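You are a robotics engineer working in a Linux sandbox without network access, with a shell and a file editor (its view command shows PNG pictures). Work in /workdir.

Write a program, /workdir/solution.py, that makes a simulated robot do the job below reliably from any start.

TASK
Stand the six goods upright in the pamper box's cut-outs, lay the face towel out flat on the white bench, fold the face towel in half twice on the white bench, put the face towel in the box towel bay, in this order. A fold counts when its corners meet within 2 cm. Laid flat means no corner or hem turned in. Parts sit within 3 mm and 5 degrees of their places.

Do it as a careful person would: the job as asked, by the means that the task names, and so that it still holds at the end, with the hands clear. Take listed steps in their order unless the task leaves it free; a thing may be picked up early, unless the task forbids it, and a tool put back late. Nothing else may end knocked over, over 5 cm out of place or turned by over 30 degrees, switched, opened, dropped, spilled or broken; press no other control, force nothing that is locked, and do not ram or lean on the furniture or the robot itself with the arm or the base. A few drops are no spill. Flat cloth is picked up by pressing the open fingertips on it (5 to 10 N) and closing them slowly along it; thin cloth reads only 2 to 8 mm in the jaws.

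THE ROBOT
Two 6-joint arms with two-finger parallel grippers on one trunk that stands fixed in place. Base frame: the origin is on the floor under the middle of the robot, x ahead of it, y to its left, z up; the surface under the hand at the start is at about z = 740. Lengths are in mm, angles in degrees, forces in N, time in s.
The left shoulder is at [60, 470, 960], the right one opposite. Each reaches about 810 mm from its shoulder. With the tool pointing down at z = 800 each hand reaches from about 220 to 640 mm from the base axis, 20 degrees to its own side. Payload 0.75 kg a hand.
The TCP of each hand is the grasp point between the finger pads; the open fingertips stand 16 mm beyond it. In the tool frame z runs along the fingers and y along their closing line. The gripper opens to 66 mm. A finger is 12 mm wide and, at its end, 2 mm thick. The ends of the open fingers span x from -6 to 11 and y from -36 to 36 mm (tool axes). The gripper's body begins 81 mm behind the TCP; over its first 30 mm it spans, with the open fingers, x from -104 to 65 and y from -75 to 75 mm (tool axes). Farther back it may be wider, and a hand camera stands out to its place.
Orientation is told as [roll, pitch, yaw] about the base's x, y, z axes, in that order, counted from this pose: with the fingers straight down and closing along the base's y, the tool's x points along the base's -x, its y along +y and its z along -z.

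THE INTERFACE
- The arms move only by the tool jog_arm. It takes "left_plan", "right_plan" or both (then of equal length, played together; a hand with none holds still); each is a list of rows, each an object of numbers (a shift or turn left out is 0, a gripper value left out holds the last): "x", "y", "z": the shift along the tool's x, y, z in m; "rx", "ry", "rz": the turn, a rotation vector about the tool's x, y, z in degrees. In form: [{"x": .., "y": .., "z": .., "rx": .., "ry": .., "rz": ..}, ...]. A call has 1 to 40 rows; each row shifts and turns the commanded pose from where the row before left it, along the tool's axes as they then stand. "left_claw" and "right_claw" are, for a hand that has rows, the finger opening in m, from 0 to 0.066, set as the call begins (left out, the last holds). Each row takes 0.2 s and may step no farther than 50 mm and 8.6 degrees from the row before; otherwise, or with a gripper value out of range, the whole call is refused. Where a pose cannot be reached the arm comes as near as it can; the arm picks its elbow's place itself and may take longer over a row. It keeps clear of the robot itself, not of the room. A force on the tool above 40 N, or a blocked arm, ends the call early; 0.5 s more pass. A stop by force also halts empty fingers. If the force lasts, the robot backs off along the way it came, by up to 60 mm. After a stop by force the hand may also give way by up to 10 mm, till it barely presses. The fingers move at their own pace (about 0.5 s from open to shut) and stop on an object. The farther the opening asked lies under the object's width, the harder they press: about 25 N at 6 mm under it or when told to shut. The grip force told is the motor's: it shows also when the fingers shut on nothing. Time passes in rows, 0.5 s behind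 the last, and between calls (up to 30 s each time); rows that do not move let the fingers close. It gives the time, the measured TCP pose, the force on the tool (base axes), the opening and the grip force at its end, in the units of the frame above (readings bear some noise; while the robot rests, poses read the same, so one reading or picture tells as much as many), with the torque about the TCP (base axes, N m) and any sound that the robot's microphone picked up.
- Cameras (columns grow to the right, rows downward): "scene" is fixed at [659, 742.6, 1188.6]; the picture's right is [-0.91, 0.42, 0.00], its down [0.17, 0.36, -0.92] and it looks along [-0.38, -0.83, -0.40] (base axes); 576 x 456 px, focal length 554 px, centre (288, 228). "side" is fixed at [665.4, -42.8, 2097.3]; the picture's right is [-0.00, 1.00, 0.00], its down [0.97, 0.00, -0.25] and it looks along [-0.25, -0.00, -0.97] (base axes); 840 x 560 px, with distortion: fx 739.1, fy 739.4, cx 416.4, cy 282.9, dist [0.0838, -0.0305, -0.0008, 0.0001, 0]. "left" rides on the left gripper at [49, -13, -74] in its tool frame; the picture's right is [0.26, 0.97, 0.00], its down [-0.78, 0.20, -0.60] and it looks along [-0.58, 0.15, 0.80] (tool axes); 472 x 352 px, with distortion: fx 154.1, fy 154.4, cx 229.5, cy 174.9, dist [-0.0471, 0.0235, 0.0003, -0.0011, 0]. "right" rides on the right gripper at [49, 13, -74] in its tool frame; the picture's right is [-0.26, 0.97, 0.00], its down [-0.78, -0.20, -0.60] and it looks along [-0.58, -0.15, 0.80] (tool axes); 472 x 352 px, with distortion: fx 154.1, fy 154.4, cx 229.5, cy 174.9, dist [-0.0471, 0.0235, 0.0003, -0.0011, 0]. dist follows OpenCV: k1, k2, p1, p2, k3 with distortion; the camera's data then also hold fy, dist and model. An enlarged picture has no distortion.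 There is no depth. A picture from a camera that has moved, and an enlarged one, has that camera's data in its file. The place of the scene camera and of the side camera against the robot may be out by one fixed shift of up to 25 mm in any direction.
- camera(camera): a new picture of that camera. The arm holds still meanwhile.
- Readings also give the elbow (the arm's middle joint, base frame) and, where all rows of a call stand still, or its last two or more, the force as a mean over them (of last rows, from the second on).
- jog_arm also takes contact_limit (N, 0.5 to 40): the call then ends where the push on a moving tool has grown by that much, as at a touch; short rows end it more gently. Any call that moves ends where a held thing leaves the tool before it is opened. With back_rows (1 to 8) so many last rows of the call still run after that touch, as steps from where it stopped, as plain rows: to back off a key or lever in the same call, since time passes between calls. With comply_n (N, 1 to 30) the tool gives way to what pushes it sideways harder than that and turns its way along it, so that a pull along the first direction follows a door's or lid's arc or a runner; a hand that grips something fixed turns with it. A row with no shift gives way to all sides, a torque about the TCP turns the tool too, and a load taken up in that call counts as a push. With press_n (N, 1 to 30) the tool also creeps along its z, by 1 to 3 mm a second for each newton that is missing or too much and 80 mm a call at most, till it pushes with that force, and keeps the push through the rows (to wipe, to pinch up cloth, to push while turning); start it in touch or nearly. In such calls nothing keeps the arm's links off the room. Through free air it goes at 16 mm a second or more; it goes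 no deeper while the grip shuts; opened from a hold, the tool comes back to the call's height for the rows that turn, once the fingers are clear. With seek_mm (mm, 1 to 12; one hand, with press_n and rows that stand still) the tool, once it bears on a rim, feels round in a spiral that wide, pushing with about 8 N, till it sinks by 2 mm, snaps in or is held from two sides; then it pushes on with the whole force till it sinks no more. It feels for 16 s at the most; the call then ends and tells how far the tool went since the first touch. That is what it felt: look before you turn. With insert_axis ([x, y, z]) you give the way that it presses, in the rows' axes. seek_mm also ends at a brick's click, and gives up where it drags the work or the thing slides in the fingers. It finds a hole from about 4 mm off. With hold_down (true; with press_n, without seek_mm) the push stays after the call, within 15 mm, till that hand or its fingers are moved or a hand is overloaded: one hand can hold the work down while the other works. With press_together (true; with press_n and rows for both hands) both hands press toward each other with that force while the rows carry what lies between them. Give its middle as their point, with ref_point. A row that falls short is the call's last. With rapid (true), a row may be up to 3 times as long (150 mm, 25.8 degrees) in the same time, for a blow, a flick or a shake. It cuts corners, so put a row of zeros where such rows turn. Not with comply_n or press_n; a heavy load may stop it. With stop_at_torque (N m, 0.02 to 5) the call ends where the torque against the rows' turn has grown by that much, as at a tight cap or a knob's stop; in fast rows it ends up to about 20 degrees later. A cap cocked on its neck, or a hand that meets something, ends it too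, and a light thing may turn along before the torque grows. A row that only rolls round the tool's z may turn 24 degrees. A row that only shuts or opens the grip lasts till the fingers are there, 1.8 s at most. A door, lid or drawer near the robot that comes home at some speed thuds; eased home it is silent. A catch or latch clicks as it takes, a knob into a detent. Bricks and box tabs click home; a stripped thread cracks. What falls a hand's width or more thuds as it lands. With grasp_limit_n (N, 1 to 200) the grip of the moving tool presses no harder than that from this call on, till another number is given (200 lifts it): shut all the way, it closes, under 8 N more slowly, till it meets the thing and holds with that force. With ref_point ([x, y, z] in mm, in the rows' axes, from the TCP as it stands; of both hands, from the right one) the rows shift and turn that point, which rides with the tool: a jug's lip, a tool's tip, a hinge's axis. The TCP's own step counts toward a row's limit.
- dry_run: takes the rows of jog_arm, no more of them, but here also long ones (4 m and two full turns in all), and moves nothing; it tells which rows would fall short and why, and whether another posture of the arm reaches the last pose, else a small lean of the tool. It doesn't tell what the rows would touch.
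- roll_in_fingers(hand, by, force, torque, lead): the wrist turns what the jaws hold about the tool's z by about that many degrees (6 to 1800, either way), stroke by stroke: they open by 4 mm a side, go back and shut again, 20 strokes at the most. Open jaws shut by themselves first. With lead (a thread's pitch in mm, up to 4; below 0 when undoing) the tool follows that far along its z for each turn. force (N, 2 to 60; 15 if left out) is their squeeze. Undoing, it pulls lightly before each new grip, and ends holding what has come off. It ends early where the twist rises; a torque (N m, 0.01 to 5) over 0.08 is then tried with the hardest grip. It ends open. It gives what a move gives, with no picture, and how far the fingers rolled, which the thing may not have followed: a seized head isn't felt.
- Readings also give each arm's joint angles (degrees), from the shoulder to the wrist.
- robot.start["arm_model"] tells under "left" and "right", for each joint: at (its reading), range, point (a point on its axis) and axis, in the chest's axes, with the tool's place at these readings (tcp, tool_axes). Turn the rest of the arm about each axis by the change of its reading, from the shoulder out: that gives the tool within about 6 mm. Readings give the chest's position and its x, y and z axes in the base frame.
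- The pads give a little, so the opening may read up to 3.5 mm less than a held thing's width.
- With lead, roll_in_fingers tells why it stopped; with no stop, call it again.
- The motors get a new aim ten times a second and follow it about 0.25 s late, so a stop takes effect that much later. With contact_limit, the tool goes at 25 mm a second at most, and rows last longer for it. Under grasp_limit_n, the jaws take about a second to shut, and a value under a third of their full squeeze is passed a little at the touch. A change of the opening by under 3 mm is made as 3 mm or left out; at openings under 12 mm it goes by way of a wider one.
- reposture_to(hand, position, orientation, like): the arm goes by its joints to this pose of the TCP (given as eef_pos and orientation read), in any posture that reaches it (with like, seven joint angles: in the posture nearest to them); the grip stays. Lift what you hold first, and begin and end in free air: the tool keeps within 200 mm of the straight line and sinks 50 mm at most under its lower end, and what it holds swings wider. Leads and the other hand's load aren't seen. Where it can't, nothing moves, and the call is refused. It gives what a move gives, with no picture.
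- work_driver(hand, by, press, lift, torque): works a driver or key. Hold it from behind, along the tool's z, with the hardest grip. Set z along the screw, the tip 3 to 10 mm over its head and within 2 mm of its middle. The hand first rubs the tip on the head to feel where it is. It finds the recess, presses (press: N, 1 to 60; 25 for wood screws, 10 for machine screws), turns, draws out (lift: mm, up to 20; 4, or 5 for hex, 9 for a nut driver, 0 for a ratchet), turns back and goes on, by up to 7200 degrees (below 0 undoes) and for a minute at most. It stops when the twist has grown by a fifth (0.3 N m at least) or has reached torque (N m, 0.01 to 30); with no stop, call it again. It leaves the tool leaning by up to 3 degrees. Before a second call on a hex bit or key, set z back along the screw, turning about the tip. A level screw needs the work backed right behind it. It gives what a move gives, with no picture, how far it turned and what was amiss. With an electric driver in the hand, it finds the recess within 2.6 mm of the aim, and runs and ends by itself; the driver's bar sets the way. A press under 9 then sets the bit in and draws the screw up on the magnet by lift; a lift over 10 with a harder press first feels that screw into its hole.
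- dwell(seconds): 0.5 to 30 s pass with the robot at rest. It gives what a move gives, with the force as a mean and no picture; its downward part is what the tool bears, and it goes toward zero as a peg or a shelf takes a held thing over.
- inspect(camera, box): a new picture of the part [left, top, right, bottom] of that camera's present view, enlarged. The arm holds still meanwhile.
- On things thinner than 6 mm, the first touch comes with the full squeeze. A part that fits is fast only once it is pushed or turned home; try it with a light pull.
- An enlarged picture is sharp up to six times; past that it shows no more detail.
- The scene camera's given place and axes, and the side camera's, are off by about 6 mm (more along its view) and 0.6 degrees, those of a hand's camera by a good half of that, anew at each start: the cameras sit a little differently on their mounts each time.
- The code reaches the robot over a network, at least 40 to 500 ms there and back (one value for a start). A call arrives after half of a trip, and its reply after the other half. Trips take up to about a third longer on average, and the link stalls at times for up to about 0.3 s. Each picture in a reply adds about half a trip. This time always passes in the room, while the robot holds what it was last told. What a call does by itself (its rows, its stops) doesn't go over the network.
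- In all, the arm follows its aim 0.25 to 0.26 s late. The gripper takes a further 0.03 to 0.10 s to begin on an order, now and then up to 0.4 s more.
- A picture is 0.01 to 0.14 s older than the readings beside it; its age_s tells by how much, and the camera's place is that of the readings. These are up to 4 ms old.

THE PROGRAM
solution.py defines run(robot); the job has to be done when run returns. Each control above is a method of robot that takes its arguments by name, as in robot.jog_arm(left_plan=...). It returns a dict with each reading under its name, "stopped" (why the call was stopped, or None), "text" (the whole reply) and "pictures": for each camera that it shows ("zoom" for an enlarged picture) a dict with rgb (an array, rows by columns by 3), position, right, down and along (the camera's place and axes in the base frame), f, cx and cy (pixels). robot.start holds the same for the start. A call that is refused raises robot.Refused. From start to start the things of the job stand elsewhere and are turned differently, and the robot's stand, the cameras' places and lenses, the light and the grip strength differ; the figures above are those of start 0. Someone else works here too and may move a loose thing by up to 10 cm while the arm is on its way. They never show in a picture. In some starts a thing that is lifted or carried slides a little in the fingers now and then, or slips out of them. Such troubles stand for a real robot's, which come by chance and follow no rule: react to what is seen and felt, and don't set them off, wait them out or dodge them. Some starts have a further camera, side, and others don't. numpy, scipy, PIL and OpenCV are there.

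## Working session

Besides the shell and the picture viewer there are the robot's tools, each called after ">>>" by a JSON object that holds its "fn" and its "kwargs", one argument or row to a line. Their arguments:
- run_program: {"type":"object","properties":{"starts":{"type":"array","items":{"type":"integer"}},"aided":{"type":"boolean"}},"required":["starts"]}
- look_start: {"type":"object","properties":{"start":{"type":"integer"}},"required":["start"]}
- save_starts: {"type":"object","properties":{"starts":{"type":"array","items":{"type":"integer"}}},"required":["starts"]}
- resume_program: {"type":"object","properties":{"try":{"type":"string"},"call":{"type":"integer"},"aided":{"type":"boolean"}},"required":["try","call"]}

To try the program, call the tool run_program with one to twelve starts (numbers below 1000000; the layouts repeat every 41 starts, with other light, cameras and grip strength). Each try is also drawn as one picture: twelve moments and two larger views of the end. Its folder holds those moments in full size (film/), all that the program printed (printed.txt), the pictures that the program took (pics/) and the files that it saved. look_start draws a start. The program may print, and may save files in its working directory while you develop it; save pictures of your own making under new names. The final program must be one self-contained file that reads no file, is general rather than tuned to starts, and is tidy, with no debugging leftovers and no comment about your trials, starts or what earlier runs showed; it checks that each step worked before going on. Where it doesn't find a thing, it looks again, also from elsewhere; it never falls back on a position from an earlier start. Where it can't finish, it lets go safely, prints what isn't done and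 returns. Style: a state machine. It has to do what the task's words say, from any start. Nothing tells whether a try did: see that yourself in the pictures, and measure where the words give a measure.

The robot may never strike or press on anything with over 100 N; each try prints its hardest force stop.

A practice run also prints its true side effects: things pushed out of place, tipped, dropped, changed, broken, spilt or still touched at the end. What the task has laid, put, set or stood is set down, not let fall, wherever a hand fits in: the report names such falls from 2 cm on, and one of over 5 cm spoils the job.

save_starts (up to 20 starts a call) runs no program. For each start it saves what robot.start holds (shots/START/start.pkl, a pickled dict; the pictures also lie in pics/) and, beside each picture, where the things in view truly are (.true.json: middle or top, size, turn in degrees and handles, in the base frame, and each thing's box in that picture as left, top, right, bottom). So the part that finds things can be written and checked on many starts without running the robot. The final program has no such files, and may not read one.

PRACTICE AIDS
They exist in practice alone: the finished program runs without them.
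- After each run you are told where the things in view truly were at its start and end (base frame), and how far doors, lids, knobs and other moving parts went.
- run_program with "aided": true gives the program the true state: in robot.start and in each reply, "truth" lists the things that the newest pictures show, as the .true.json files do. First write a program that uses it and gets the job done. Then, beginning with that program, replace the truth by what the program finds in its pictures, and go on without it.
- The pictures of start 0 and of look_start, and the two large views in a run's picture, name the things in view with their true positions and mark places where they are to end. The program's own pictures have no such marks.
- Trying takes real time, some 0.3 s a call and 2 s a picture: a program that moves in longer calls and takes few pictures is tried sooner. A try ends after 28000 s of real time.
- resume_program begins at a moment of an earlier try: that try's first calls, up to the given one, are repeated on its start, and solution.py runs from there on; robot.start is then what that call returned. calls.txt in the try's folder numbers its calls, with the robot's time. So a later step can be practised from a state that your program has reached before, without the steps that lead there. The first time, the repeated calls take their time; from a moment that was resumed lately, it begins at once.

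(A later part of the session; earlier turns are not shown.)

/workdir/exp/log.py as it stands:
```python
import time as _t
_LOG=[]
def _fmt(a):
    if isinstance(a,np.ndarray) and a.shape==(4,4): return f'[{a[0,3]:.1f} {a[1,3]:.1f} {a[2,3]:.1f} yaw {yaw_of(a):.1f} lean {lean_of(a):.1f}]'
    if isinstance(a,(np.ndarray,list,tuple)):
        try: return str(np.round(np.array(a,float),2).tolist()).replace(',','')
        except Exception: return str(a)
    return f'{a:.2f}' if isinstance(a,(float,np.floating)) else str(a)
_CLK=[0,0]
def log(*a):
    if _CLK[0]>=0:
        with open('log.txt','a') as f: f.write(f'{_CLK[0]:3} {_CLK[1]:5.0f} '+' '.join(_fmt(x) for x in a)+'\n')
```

```bash
cd /workdir; ls; wc -l src/*.py exp/*.py; cat build.sh; cat exp/hook.py
```

```text
build.sh
c0.py
c1.py
c2.py
cy.sh
d1.py
d10.py
d11.py
d12.py
d13.py
d14.py
d2.py
d3.py
d4.py
d5.py
d6.py
d7.py
d8.py
d9.py
dbg
dev.py
e1.py
ed.py
exp
f2.py
fit0.py
h0.py
jaws.py
kin0.py
kin1.py
lay0.py
lib.py
mont.py
pics
rd.py
runs
shots
show.sh
sm.py
snaps.py
solution.py
src
src_050
src_051
st.py
start0
sum.py
t1.py
t2.py
t3.py
t5.py
t6.py
t7.py
v.sh
vw.py
     9 src/00_head.py
   275 src/10_arm.py
   180 src/20_shapes.py
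   130 src/30_view.py
   184 src/40_find.py
   101 src/45_cloth.py
    99 src/50_rig.py
   151 src/60_plan.py
   352 src/70_goods.py
   403 src/80_towel.py
    49 src/90_job.py
    83 exp/core0.py
    70 exp/cyc.py
    19 exp/e1.py
    21 exp/e2.py
    28 exp/e3.py
    18 exp/e4.py
    56 exp/e5.py
    23 exp/e6.py
    16 exp/e7.py
    11 exp/g1.py
   108 exp/hook.py
    12 exp/log.py
     3 exp/p.py
     6 exp/r.py
    19 exp/sq.py
    17 exp/t1.py
    19 exp/t2.py
    19 exp/t3.py
    14 exp/t4.py
    47 exp/tw.py
  2542 total
#!/bin/sh
# build.sh final -> tidy solution.py ; build.sh [extra.py ...] -> solution.py with logging
cd /workdir
python3 - "$@" <<'P'
import glob,sys,re
parts=[open(f).read().strip('\n') for f in sorted(glob.glob('src/*.py'))]
s=parts[0]+'\n\n'+'\n\n\n'.join(parts[1:])+'\n'
lg=open('exp/log.py').read()
open('lib.py','w').write(s+lg+'\n_CLK[0]=-1\n')
if sys.argv[1:]==['final']: s=re.sub(r'(?m)^\s*log\(.*\n','',s) if False else ''.join(l for l in s.splitlines(True) if not l.lstrip().startswith('log('))
else:
    s+='\n\n'+lg+open('exp/hook.py').read()
    for f in sys.argv[1:]: s+='\n\n'+open(f).read()
open('solution.py','w').write(s)
compile(s,'solution.py','exec')
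P
import pickle as _pk, io as _io, os as _os
TRUTH={}
class Spy:
    def __init__(s,r): s.r=r;s.start=r.start;s.Refused=r.Refused;s.eat(r.start);_CLK[0]=0
    def eat(s,reply):
        _CLK[0]+=1;_CLK[1]=reply.get('clock',_CLK[1])
        for t in reply.get('truth') or []: TRUTH[t['name'].split()[-1]]=t
        if reply.get('stopped'): log('STOPPED',reply['stopped'])
        with open('replies.txt','a') as f: f.write(f"--{_CLK[0]} "+str(reply.get('text',''))[:1500]+'\n')
        return reply
    def __getattr__(s,n): return lambda **k: s.eat(getattr(s.r,n)(**k))
_init=Rig.__init__
Rig.__init__=lambda self,robot:_init(self,Spy(robot))
_look=Rig.look
def _look2(self,arm,*a,**k):
    v=_look(self,arm,*a,**k)
    with open('views.pkl','ab') as f: _pk.dump(dict(call=_CLK[0],name=arm.name,reading=v.reading,opening=v.opening,offsets=arm.offsets,camera=arm.camera,lens=v.lens.__dict__,png=cv2.imencode('.png',v.rgb)[1],towel=TRUTH.get('towel')),f)
    return v
Rig.look=_look2
_KINDS=('Job','Rig','Arm','Lens','Grasp','View','Outline','Tip','Chart')
def _pack(o):
    if isinstance(o,Good): return ('#good',o.name)
    if isinstance(o,Spy): return None
    if type(o).__name__=='Arm': return ('#arm',o.name)
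    if type(o).__name__ in _KINDS: return ('#obj',type(o).__name__,_pack(o.__dict__))
    if isinstance(o,dict): return ('#dict',[(_pack(k),_pack(v)) for k,v in o.items()])
    if isinstance(o,(list,set,tuple)): return ('#'+type(o).__name__,[_pack(v) for v in o])
    if callable(o): return ('#method',o.__name__)
    return o
def _unpack(o,arms):
    if not isinstance(o,tuple): return o
    k=o[0]
    if k=='#good': return [g for g in GOODS if g.name==o[1]][0]
    if k=='#arm': return arms[o[1]]
    if k=='#method': return ('#m',o[1])
    if k=='#obj':
        x=object.__new__(globals()[o[1]]);x.__dict__.update(_unpack(o[2],arms));return x
    if k=='#dict': return {_unpack(a,arms):_unpack(b,arms) for a,b in o[1]}
    return {'#list':list,'#set':set,'#tuple':tuple}[k](_unpack(v,arms) for v in o[1])
def save_state(job,name):
    with open('states.pkl','ab') as f: _pk.dump((_CLK[0],name,{a.name:_pack(a.__dict__) for a in job.rig.arms},_pack(job)),f)
def load_state(robot,run,call):
    with open(f'/workdir/runs/{run}/states.pkl','rb') as f:
        found=None
        while True:
            try: s=_pk.load(f)
            except EOFError: break
            if s[0]==call and found is None: found=s
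    arms={n:object.__new__(Arm) for n in found[2]}
    for n,a in arms.items(): a.__dict__.update(_unpack(found[2][n],arms))
    job=_unpack(found[3],arms)
    for k,v in list(job.__dict__.items()):
        if isinstance(v,tuple) and v[:1]==('#m',): setattr(job,k,getattr(job,v[1]))
    if robot is not None: job.rig.robot=Spy(robot);_CLK[0]=call
    return job,found[1]
PAR=dict(looks=18,troubles=6,fold=[dict(left=(9,27,3,19),right=(9,24,19,19)),dict(left=(13,31,15,30),right=(14,31,15,30))],lean0=(0,10),wide=(50,56),sweep=(0,1,0),steps=(0.65,0.3,0),open1=34,in3=25,z3=9,lean3=14,end3=70,rise3=11,open3=28)
_JOB=[None];_SN={};SNAP=[('scene',)]
def _tw():
    t=TRUTH.get('towel')
    return f"| T {_fmt(t['own_corners']).replace('.0','')} open {t.get('lies_open')} top {t.get('top_z')}" if t else ''
def _err(way):
    t=TRUTH.get('towel')
    if not t: return ''
    c=np.array(t['own_corners']);way=unit(way);d=np.linalg.norm((c[:,None]-c)[...,:2],axis=2);M=np.array([way,np.cross(UP,way)]).T
    if d.max()>150:
        out=[]
        for i in range(4):
            j=np.argsort(d[i])[1]
            if (c[i,2],i)<(c[j,2],j): out.append(((c[i]@M)[1],_fmt((c[j]-c[i])@M)))
        return 'ERR(right,left) '+' '.join(o[1] for o in sorted(out))
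    o=np.argsort(c[:,2]);return f'SPREAD {d.max():.1f} '+' '.join(f'{k}:{_fmt(((c[k]-c[o[0]])@M).round())}' for k in o)+f' z {c[o,2]-740}'
def _snap(tag):
    job=_JOB[0];rig=job.rig;t=TRUTH.get('towel')
    for c in SNAP[0]:
        if (c,) not in _SN:
            try: _SN[(c,)]=rig.robot.start['pictures'][c] if c in rig.robot.start.get('pictures',{}) else rig.robot.camera(camera=c)['pictures'][c]
            except Exception: _SN[(c,)]=None
        p=_SN[(c,)]
        if p is None: continue
        at,size={'hang':([620,25,930],190),'hang3':(rig.right.tips-UP*90,130),'stowed':(apply(job.box,BAY_MIDDLE),130),'laid':(job.towel_place,180),'fold1':(job.towel_place,150),'over':(job.towel_place+[70,0,20],150)}.get(tag,(job.towel_place,110))
        L=Lens(p);px=L.project(apply(inverse(told_pose(p)),np.array(at,float)+[[x*size,y*size,z] for x in(-1,1) for y in(-1,1) for z in((-size,size) if 'hang' in tag else (0,40))]))
        box=[int(v) for v in (*np.clip(px.min(0),0,L.size-40),*np.clip(px.max(0),40,L.size))]
        try: z=rig.robot.inspect(camera=c,box=box)['pictures']['zoom']
        except Exception as e: log('nosnap',e);continue
        _SN['n']=_SN.get('n',0)+1;cv2.imwrite(f"s{_SN['n']:02}_{tag}.jpg",np.asarray(z['rgb'])[:,:,::-1])
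    return _tw()

class _Until(BaseException): pass
UNTIL=None;CAP=850;_N=[0]
def _begin(job): _JOB[0]=job;return ''
def _state(job,state):
    v=job.__dict__.pop('views',None)
    save_state(job,state.__name__)
    if v is not None: job.views=v
    _N[0]+=1
    if _N[0]>1 and state.__name__==UNTIL: raise _Until()
    if _CLK[1]>CAP and job.folds==0: raise GiveUp('time cap')
    return ''
JAWS=False
def _jaws(arms):
    if not JAWS: return ''
    rig=_JOB[0].rig
    for arm in arms:
        if arm.name not in JAWS: continue
        px=arm.lens.project(apply(inverse(arm.camera),FINGERTIPS+[[0,-55,-25],[0,55,-25],[0,-55,25],[0,55,25]]));c=px.mean(0)
        z=rig.robot.inspect(camera=arm.name,box=[int(c[0]-100),int(c[1]-85),int(c[0]+100),int(min(c[1]+65,350))])['pictures']['zoom']
        _SN['j']=_SN.get('j',0)+1;cv2.imwrite(f"j{_SN['j']:02}_{arm.name}.jpg",np.asarray(z['rgb'])[:,:,::-1])
    return ''
```

```bash
cd /workdir; cat src/80_towel.py src/90_job.py
```

```text
# ------------------------------------------------------------------ the towel

MIDLINE = 20.0


def hanging(arm, x, z, half, way, least=0):
    """The pose in which a hand holds its end of a hem that runs from left to right and is to go this way along x."""
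    return arm.reaching([x, MIDLINE + arm.side * half, z], -arm.side * (90 + 45 * way), least)


def laying_way(tips):
    """Which way along x to lay the towel down so that it keeps its upper face up."""
    return 1 if np.cross(tips[1].place - tips[0].place, toward(tips[0].inward) + toward(tips[1].inward))[2] < 0 else -1


def pair_routes(arms, tips):
    """Each hand's poses from rest to a pinch across its tip and on to hanging, or None if they can't be gone."""
    options, way = [], laying_way(tips)
    for arm, tip, other in zip(arms, tips, tips[::-1]):
        spot, routes = tip.place + 20 * toward(tip.inward) + UP * 2, []
        for lean in (0, 10, -10, 20):
            T = tips_at(spot, tip.inward, lean, tip.inward)
            beside = shifted(T, 50 * unit(tip.place - other.place) + UP * 110)
            if spot[0] > 255 and min(arm.ease(T), arm.ease(shifted(T, UP * 110))) > 1:
                lifted = hanging(arm, 450, 1080, 120, way, 20 * (way < 0))
                routes.append((lean ** 2 / 15, [resting(arm), beside, shifted(T, UP * 110), T, shifted(T, UP * 90), lifted]))
        options.append(routes)
    for left, right in sorted(product(*options), key=lambda pair: pair[0][0] + pair[1][0]):
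        routes = dict(zip(arms, (left[1], right[1])))
        if room_along(routes) > 8:
            return routes
    return None


def backed_off(T):
    """The poses by which the open fingers leave the cloth."""
    return [shifted(T @ pose([0, 0, -30]), UP * rise) for rise in (0, 70)]


def fold_pose(arm, corners, folds, lean, share):
    """A hand's pose on the arc from its near corner to the far one, where the fingers lean back toward the fold."""
    near, far = corners[[3, 2] if arm.side > 0 else [0, 1]]
    ahead = unit(corners[1] + corners[2] - corners[0] - corners[3])
    left = np.cross(UP, ahead)
    bite, short, inside, rise = PAR["fold"][folds][arm.name]
    lean = share * lean - (1 - share) * PAR["lean0"][folds]
    start = near + bite * (ahead - left * arm.side) + UP * 2
    end = far - short * ahead - inside * arm.side * left + UP * rise
    place = start + (end - start) * (1 - np.cos(np.pi * share)) / 2 + UP * 75 * np.sin(np.pi * share)
    facing = heading(ahead) + arm.side * (70 * share - 125)
    slant = (22 * share + folds * (15 - 7 * share)) * toward(facing) + lean * toward(facing - 90 * arm.side)
    return tips_at(place, facing + 180 * folds, np.linalg.norm(slant), heading(slant))


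def peeking(arm, corners, folds):
    """The pose at the top of the arc from which a hand sees its far corner past the fingers."""
    ahead, place = heading(corners[1] - corners[0]), apply(fold_pose(arm, corners, folds, 0, 0.5), FINGERTIPS)
    return tips_at(place, ahead + arm.side * (107 if folds else -100), 20, ahead - 68 * arm.side)


def stow_route(arm, box):
    """How to lay the folded towel, which hangs by a corner, along a diagonal of the bay: (worth, side, poses)."""
    middle, options = apply(box, BAY_MIDDLE), []
    goods = [(good, box @ good.seat) for good in GOODS]
    for way, side, lean in product(yaw_of(box) + np.array([45, 135]), (-90, 90), (40, 32, 24, 16)):
        course = [(55, 235, 0), (50, 170, 0), (5, 135, 0.3), (-42, 80, 0.75), (-PAR["end3"], PAR["rise3"] + lean / 2, 1)]
        route = [tips_at(middle + along * toward(way) + UP * rise, way + side, lean * share, way) for along, rise, share in course]
        twirl = np.ptp([arm.joints(T)[5] for T in route])
        ease = min(120 - twirl, *map(arm.ease, route + backed_off(route[-1])))
        points = apply(route[-1], hand_points(PAR['open3']))
        room = min(clearance(points, [(BOX, box), *goods]) * 3, points[:, 0].min() - 205)
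        options.append((min(ease, room, 4) * 10 + lean + min(ease, 15) / 2 - side / 45, side, route))
    return max(options, key=first)


class Folding:
    """The states that lay the towel out, fold it and put it away. Each gives the next state."""

    def views_of(self, points, count, height):
        """Look at the points from so many places, with one hand after the other."""
        plans, views = vantages(self.rig.arms, points, count, height), []
        for arm in sorted(self.rig.arms, key=lambda arm: arm.side * arm.goal[1, 3]):
            for T in sorted((T for chosen, T in plans if chosen is arm), key=lambda T: arm.joints(T)[5]):
                self.rest(*[other for other in self.rig.arms if other is not arm])
                self.rig.travel({arm: T}, HIGH - 40, 40, {arm: 66})
                views.append(self.rig.look(arm, points))
        return views

    def see_towel(self, count):
        """Find the towel, first where it was last; keeps its outline and gives so many close views of it."""
        for place in [self.towel_place, *([x, y, BENCH] for y in (400, 100, -200) for x in (380, 600))]:
            place = np.array(place, float)
            wide = level(Chart(place[:2] - 200, place[:2] + 201, 50).spots.reshape(-1, 2), BENCH)
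            try:
                rough = Outline(self.views_of(wide, 1, 1040), place, 420)
            except Trouble:
                continue
            if rough.area > 5000:
                break
        else:
            raise Trouble("the towel is not to be seen")
        views = []
        for more in (count, 2, 2):
            rim = rough.points[::20]
            views += self.views_of(np.vstack([rim + 25 * unit(rim - rough.middle), (rim + rough.middle)[::3] / 2]), more, 960)
            rough = self.outline = Outline(views, rough.middle, 280)
            self.towel_place = rough.middle
            log("towel", rough.middle, rough.area / SIDE ** 2, rough.sure.mean(), len(views))
            if rough.sure.mean() > 0.97:
                return views
        raise Trouble("the towel's outline is not to be seen all round")

    def see_corner(self, arm, corners, k, z=BENCH + 3):
        """Where the towel's edges meet near one of its expected corners, in a new view from where the hand is."""
        corner = corners[k]
        ways = [unit(corners[other % 4] - corner) for other in (k - 1, k + 1)]
        view = self.rig.look(arm, corner + level(oblong(150, 150), 0))
        outline = Outline([view], corner, 100, z)
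        found = crossing(*[outline.line(corner + 15 * way, corner + 65 * way, 24) for way in ways])
        log("corner", arm.name, k, found, found - corner)
        return found

    def lower(self, holds, opening, press=0.3):
        """Set the open fingertips down at {arm: pose}."""
        rig = self.rig
        rig.travel({arm: shifted(T, UP * 50) for arm, T in holds.items()}, BENCH + 110, claws=dict.fromkeys(holds, opening))
        rig.move({arm: [shifted(T, UP * 16)] for arm, T in holds.items()}, 10)
        for arm in holds:
            arm.learn(0.7)
        rig.move({arm: [T] for arm, T in holds.items()}, 6, press=press)
        log("down", *[(arm.name, _fmt(arm.tips - apply(T, FINGERTIPS)), _fmt(arm.force)) for arm, T in holds.items()])
        if any(np.linalg.norm(arm.tips - apply(T, FINGERTIPS)) > 25 for arm, T in holds.items()):
            raise Trouble("the fingers did not get down to the towel")

    def pinch(self, holds, opening, press=0.3, sweep=0.0):
        """Pinch up the cloth at {arm: pose}; with sweep the outer finger comes to the inner one, which holds the layers down."""
        def opened(T, share):
            outward = T[:3, 1] * np.sign(T[:3, 1] @ (T[:3, 3] - self.outline.middle))
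            return shifted(T, (sweep * at_height(outward, 0) + UP * abs(outward[2])) * share * opening / 2)

        self.lower({arm: opened(T, 1) for arm, T in holds.items()}, opening, press)
        log("jaws", _jaws(holds))
        for share in PAR["steps"] if sweep else (0,):
            aims = {arm: [arm.command(opened(T, share), press)] * 3 for arm, T in holds.items()}
            self.rig.play(aims, dict.fromkeys(holds, opening * share))
            log("jaws", [arm.opening for arm in holds], *[_fmt(arm.tips - apply(T, FINGERTIPS)) for arm, T in holds.items()], _jaws(holds))
        log("pinched", [(arm.opening, arm.squeeze) for arm in holds], _tw())
        self.check_hold(holds)

    def check_hold(self, arms):
        if any(arm.opening < 1.5 for arm in arms):
            raise Trouble("the fingers have no hold of the towel")

    def let_go(self, arms, opening=66):
        self.way_down = None
        self.rig.grip(dict.fromkeys(arms, opening))
        self.rig.move({arm: backed_off(arm.goal) for arm in arms}, 14)

    def inspect_towel(self):
        """See how the towel lies and go on from there."""
        self.look_again = self.inspect_towel
        self.looks += 1
        if self.looks > PAR["looks"]:
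            raise GiveUp("the towel would not lie as it should")
        self.views = self.see_towel(2 if self.folds else 4)
        if self.folds == 2 and self.misshape(146, 146) < 30:
            return self.bring_quarter
        self.folds = min(self.folds, 1)
        if self.folds == 1 and self.misshape(SIDE, 146) < 25:
            return self.bring_half
        self.folds, self.open_side = 0, 0.0
        return self.bring_flat if self.misshape(SIDE, SIDE) < 40 else self.choose_tips

    def misshape(self, length, width):
        """How far the outline is from an oblong; keeps its corners, the open side running from corner 1 to corner 2."""
        try:
            corners = self.outline.corners()
        except Trouble:
            return np.inf
        sides = (corners + np.roll(corners, -1, 0)) / 2 - corners.mean(0)
        self.corners = corners = np.roll(corners, 1 - np.argmax(unit(sides) @ toward(self.open_side) - np.linalg.norm(sides, axis=1) / 100), 0)
        self.sides = np.linalg.norm(corners - np.roll(corners, -1, 0), axis=1)
        gaps = np.linalg.norm(self.outline.points - corners[:, None], axis=2).min(1)
        log("shape", self.sides, gaps, self.outline.area / length / width, corners[:, :2], _tw())
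        if gaps.max() > (30 if self.folds else 14) or self.outline.area < 0.85 * length * width:
            return np.inf
        self.open_side = heading(corners[2] - corners[1]) - 90
        return abs(self.sides - [width, length, width, length]).max()

    def choose_tips(self):
        """Choose the two tips that are most likely neighbouring corners, and bring them within reach of both hands."""
        arms, middle = self.rig.arms, self.outline.middle
        tips = sorted(find_tips(self.views, middle), key=lambda tip: -tip.merit)[:5]
        tips += [bulge for bulge in self.outline.bulges() if all(np.linalg.norm(bulge.place - tip.place) > 25 for tip in tips)]
        log("tips", *[_fmt([*tip.place[:2], tip.inward, tip.merit]) for tip in tips], _tw())

        def worth(pair):
            tried = sum(np.linalg.norm(tip.place - place) < 20 for tip in pair for place in self.pinched)
            near = (pair[0].place + pair[1].place)[0] / 2
            return sum(np.log(tip.merit) + np.linalg.norm(tip.place - middle) / 250 for tip in pair) - near / 600 - tried / 2

        pairs = [(a, b) for a, b in permutations(tips, 2) if 120 < np.linalg.norm(a.place - b.place) < SIDE + 30 and a.place[1] > b.place[1] - 40]
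        for pair in sorted(pairs, key=worth, reverse=True)[:8]:
            self.routes, self.way = pair_routes(arms, pair), laying_way(pair)
            log("pair", pair[0].place, pair[1].place, bool(self.routes))
            if self.routes:
                self.pinched += [tip.place for tip in pair]
                return self.spread
            between, nearest = (pair[0].place + pair[1].place) / 2, self.outline.points[:, 0].min()
            shifts = [[x, y - between[1], 0] for x in range(-240, 161, 20) for y in range(-60, 161, 20)]
            for shift in sorted(np.array(shifts), key=np.linalg.norm):
                if nearest + shift[0] > min(nearest, max(self.front - 80, 210)) - 1 and all(
                        pair_routes(arms, [tip.moved(pose(shift + slip)) for tip in pair]) for slip in ([8, 8, 0], [8, -8, 0], [-8, 0, 0])):
                    self.drag(shift + 12 * unit(shift))
                    return self.inspect_towel
        self.drag(np.array([max(self.front + 130, 420), MIDLINE, BENCH]) - middle, 60, 0)
        return self.inspect_towel

    def drag(self, shift, angle=0.0, lead=0.7):
        """Press the open fingertips on the towel, toward its leading side, and slide and turn it as far as one hand can."""
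        rig, middle = self.rig, self.outline.middle
        ahead = self.outline.points - middle
        spot = middle + lead * ahead[np.argmax(ahead @ unit(shift) - 2 * abs(np.cross(unit(shift), ahead)[:, 2]))]
        spot[0] = max(spot[0], 262)
        motion = [upright(middle + share * shift, share * angle) @ pose(-middle) for share in np.linspace(0, 1, 7)]
        plans = []
        for arm, facing, lean in product(rig.arms, range(-180, 180, 30), (0, 15, 30)):
            poses = [T @ tips_at(spot, facing, lean, facing) for T in motion]
            fine = np.minimum.accumulate([arm.ease(T) > 1 and T[0, 3] > 255 for T in poses]).sum()
            awkward = abs(wrap(facing + angle / 2 - arm.bearing(spot))) / 500 + arm.distance(spot) / 2000 + lean / 100
            plans.append((fine - awkward, arm, poses[:fine]))
        _, arm, poses = max(plans, key=first)
        if len(poses) < 2:
            raise Trouble("the towel is out of reach")
        self.rest(*[other for other in rig.arms if other is not arm])
        self.stroke(arm, poses, 66)
        self.towel_place = apply(motion[len(poses) - 1], middle)
        self.open_side += yaw_of(motion[len(poses) - 1])

    def stroke(self, arm, poses, opening):
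        """Come down on the towel till the fingertips bear on it, and move them along the poses, which lie on its ground."""
        rig, ground = self.rig, apply(poses[0], FINGERTIPS)[2]
        self.lower({arm: shifted(poses[0], UP * 42)}, opening, 0.5)
        while arm.goal[2, 3] - arm.now[2, 3] > 1 and apply(arm.goal, FINGERTIPS)[2] > ground + 2:
            rig.shift(arm, -UP * 5, 5, press=0.5)
        height = UP * (arm.tips[2] - ground)
        log("touch", height[2], arm.force, _jaws([arm]))
        rig.move({arm: [shifted(T, height) for T in poses[1:]]}, 15, press=0.4)
        log("dragged", arm.name, len(poses), arm.tips - apply(poses[-1], FINGERTIPS), arm.force, _jaws([arm]), _err(toward(0)))
        rig.shift(arm, UP * 80, 14)

    def spread(self):
        """Lift the towel by two tips, draw it taut between them and lay it down, trailing it over the bench."""
        rig, way = self.rig, self.way
        self.rest()
        rig.move({arm: route[1:3] for arm, route in self.routes.items()}, claws=dict.fromkeys(rig.arms, 50))
        self.pinch({arm: route[3] for arm, route in self.routes.items()}, 50)
        near = max(self.front + 5, 275)
        begin, end = (665, near + 30) if way < 0 else (255, near + SIDE + 5)
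        course = [(0, 1025), (0.11, 998), (0.29, 940), (0.58, 845), (0.87, 767), (1, 752)]
        self.towel_place, self.pinched, self.ironed = np.array([near + SIDE / 2, MIDLINE, BENCH]), [], 0
        self.way_down = {arm: [hanging(arm, 450, z, 120, way) for z in (950, 790)] for arm in rig.arms}
        rig.move({arm: route[4:5] for arm, route in self.routes.items()}, 15)
        rig.move({arm: route[5:] for arm, route in self.routes.items()}, 20)
        for half in range(120, 181, 6):
            rig.move({arm: [hanging(arm, begin, 1050, half, way)] for arm in rig.arms}, 20)
            log("hang", half, rig.left.tips - rig.right.tips, [arm.opening for arm in rig.arms], _tw())
            if 2 * half - (rig.left.tips - rig.right.tips)[1] > 11:
                break
        rig.move({arm: [hanging(arm, begin + share * (end - begin), z, half, way) for share, z in course] for arm in rig.arms}, 20)
        log("lying", way, rig.left.tips, rig.right.tips)
        self.let_go(rig.arms)
        log("laid", _snap("laid"))
        return self.inspect_towel

    def can_fold(self, corners):
        """Whether both hands reach these corners; keeps how far they can lean back at the far ones."""
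        near = corners[:, 0].min() - max(self.front, 258)
        for self.lean in (32, 24, 16, 8)[:2 + 2 * (near < 22)]:
            if all(arm.ease(fold_pose(arm, corners, self.folds, self.lean, share)) > 1 for arm in self.rig.arms for share in (0, 0.5, 1)):
                return near > -6
        return False

    def way_to_folding(self):
        return np.array([max(self.front, 258) + 10 - self.corners[:, 0].min(), MIDLINE - self.corners[:, 1].mean(), 0])

    def bring_flat(self):
        """Draw the last waves out of the towel, and bring it to where both hands can fold it."""
        flat = self.sides.min() > SIDE - 14 and self.outline.area > 0.95 * SIDE ** 2
        if flat and self.can_fold(self.corners):
            return self.fold
        self.ironed += 1
        if abs(self.open_side) > 15 or self.ironed > 3:
            return self.choose_tips
        shift = self.way_to_folding()
        if not flat:
            way = toward(self.open_side + 90 * (self.sides.argmin() % 2))
            shift = way * (SIDE + 8 - self.sides.min()) * (1 if shift @ way > 12 else -1)
        self.drag(shift)
        return self.inspect_towel

    def bring_half(self):
        """Turn the halved towel's open side to the right, and bring it to where both hands can fold it."""
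        angle, corners = wrap(-90 - self.open_side), np.roll(self.corners, -1, 0)
        if abs(angle) > 10:
            self.drag(np.array([max(self.front, 258) + 165, MIDLINE, BENCH]) - corners.mean(0), angle, 0)
        elif self.can_fold(corners):
            self.corners = corners
            return self.fold
        else:
            self.drag(self.way_to_folding(), angle / 2, 0.4)
        return self.inspect_towel

    def fold(self):
        """Carry the two near corners over to the far ones."""
        rig, corners, edges = self.rig, self.corners.copy(), BENCH + 3 + 4 * self.folds
        ahead = heading(corners[1] - corners[0])

        def arc(*tenths):
            return {arm: [fold_pose(arm, corners, self.folds, self.lean, k / 10) for k in tenths] for arm in rig.arms}

        self.rest()
        rig.move({arm: [shifted(T, [0, 120 * arm.side, 180]), shifted(T, UP * 90)] for arm, (T,) in arc(0).items()}, claws=dict.fromkeys(rig.arms, 66))
        corners[[3, 0]] = [self.see_corner(arm, self.corners, k, edges) for arm, k in zip(rig.arms, (3, 0))]
        log("before", self.folds, _err(toward(ahead - 90)))
        self.pinch({arm: T for arm, (T,) in arc(0).items()}, PAR["wide"][self.folds], 0.3, PAR["sweep"][self.folds])
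        log("bite", *[_fmt((arm.tips - corners[k]) @ about(2, ahead)[:3, :2]) for arm, k in zip(rig.arms, (3, 0))])
        self.way_down = arc(4, 2, 0)
        rig.move({arm: [*route, peeking(arm, corners, self.folds)] for arm, route in arc(1, 2, 3).items()}, 20)
        self.check_hold(rig.arms)
        log("jaws", _jaws(rig.arms))
        corners[[2, 1]] = [self.see_corner(arm, self.corners, k, edges) for arm, k in zip(rig.arms, (2, 1))]
        rig.move(arc(7, 8, 9, 10), 14)
        log("jaws", _jaws(rig.arms))
        log("over", *[_fmt((arm.tips - corners[k]) @ about(2, ahead)[:3, :3]) for arm, k in zip(rig.arms, (2, 1))], _snap("over"))
        self.check_hold(rig.arms)
        self.folds += 1
        self.open_side, self.towel_place = ahead, corners.mean(0) + toward(ahead) * SIDE / 4
        self.let_go(rig.arms, PAR["open1"])
        log(f"fold{self.folds}", self.lean, _snap(f"fold{self.folds}"), _err(toward(ahead)))
        return self.inspect_towel

    def bring_quarter(self):
        """Bring the folded towel to where the right hand can lift it by its open corner."""
        shift = np.array([max(self.front + 105, 380), -60, BENCH]) - self.corners.mean(0)
        angle = wrap(-45 - self.open_side)
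        if np.linalg.norm(shift) < 40 and abs(angle) < 20:
            return self.stow
        self.drag(shift, angle, 0)
        return self.inspect_towel

    def stow(self):
        """Lift the folded towel by its open corner and lay it into the bay along a diagonal."""
        rig, arm = self.rig, self.rig.right
        self.rest(rig.left)
        rig.travel({arm: self.view_of(arm, self.box[:3, 3], 1000)}, HIGH, claws={arm: 66})
        if self.see_box(rig.look(arm)) is None:
            raise Trouble("the box is not where it was")
        _, side, route = stow_route(arm, self.box)
        inward = heading(self.corners[3] - self.corners[1])
        rig.travel({arm: tips_at(self.corners[1] + 10 * toward(inward) + UP * 100, inward + side, 14, inward)}, HIGH, 40)
        spot = self.see_corner(arm, self.corners, 1, BENCH + 9) + PAR["in3"] * toward(inward) + UP * PAR["z3"]
        log("before stow", _err(toward(inward)))

        def held(along, rise, lean):
            return tips_at(spot + along * toward(inward) + UP * rise, inward + side, lean, inward)

        self.pinch({arm: held(0, 0, PAR["lean3"])}, 66, 0.6, PAR["sweep"][2])
        self.way_down = {arm: [held(70, 160, 0), held(40, 90, 14), held(0, 15, 35)]}
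        rig.move({arm: [held(50, 100, 14), held(70, 230, 0)]}, 15)
        self.check_hold([arm])
        log("jaws", _jaws([arm]))
        log("route", side, min(map(arm.ease, route)), 180 - lean_of(route[-1]), _tw())
        rig.move({arm: route[:1]}, 25)
        self.check_hold([arm])
        self.way_down = None
        rig.move({arm: route[1:]}, 12)
        log("released", _jaws([arm]), _tw())
        self.let_go([arm], PAR["open3"])
        self.rest(arm)
        log("stowed", _snap("stowed"), _err(toward(0)))
        self.open_side = heading(route[-1][:3, 3] - route[0][:3, 3])
        return self.square_up

    def square_up(self):
        """Slide the towel's open corner into the corner of the bay, whose walls bring its layers even."""
        arm, way = self.rig.right, self.open_side
        corner = apply(self.box, BAY_MIDDLE) + 135.8 * toward(way)
        facing = max((way, way + 180), key=lambda facing: arm.ease(tips_at(corner, facing)))
        self.stroke(arm, [tips_at(corner - along * toward(way), facing) for along in PAR["square"]], PAR["wide4"])
        log("squared", _jaws([arm]))
        self.rest(arm)
        log("squared", _snap("stowed"), _err(toward(0)))
        return self.inspect_bay

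    def inspect_bay(self):
        self.views_of(apply(self.box, level(oblong(190, 190), 0) + BAY_MIDDLE), 3, 960)
        return self.return_box

    def return_box(self):
        self.slide_box(self.home)
        self.rest()
        return None
# ------------------------------------------------------------------ the job


class Job(Packing, Folding):
    """The state machine: each state does one step, checks it and gives the next state."""

    def __init__(self, robot):
        self.rig = Rig(robot)
        self.look_again, self.troubles = self.calibrate, 0
        self.box = self.home = self.held = self.way_down = None
        self.loose, self.seated, self.restood = {}, [], set()
        self.towel_place, self.open_side = np.array([400.0, 280.0, BENCH]), 0.0
        self.looks = self.ironed = self.folds = 0
        self.pinched = []

    def work(self, state):
        while state:
            log("==", state.__name__, _state(self, state))
            try:
                state = state()
            except (Trouble, self.rig.robot.Refused) as trouble:
                log("TROUBLE", trouble)
                self.troubles += 1
                if self.troubles > PAR['troubles']:
                    raise GiveUp(str(trouble))
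                state = self.recover

    def recover(self):
        """Set down what the hands still hold, lift them clear and look again."""
        rig = self.rig
        way, self.way_down = self.way_down, None
        if way:
            rig.move(way, 15)
        if self.held is not None and rig.right.opening > self.grasp.width - 8:
            return self.put_back
        self.held = None
        rig.grip({arm: min(66, arm.opening + 30) for arm in rig.arms})
        rig.move({arm: [shifted(arm.goal, UP * max(0, 900 - arm.goal[2, 3]))] for arm in rig.arms}, 14)
        rig.resync(*rig.arms)
        return self.look_again


def run(robot):
    job = Job(robot)
    log("start", _begin(job))
    try:
        job.work(job.calibrate)
    except GiveUp as reason:
        print(f"Not done: {reason}.")
```

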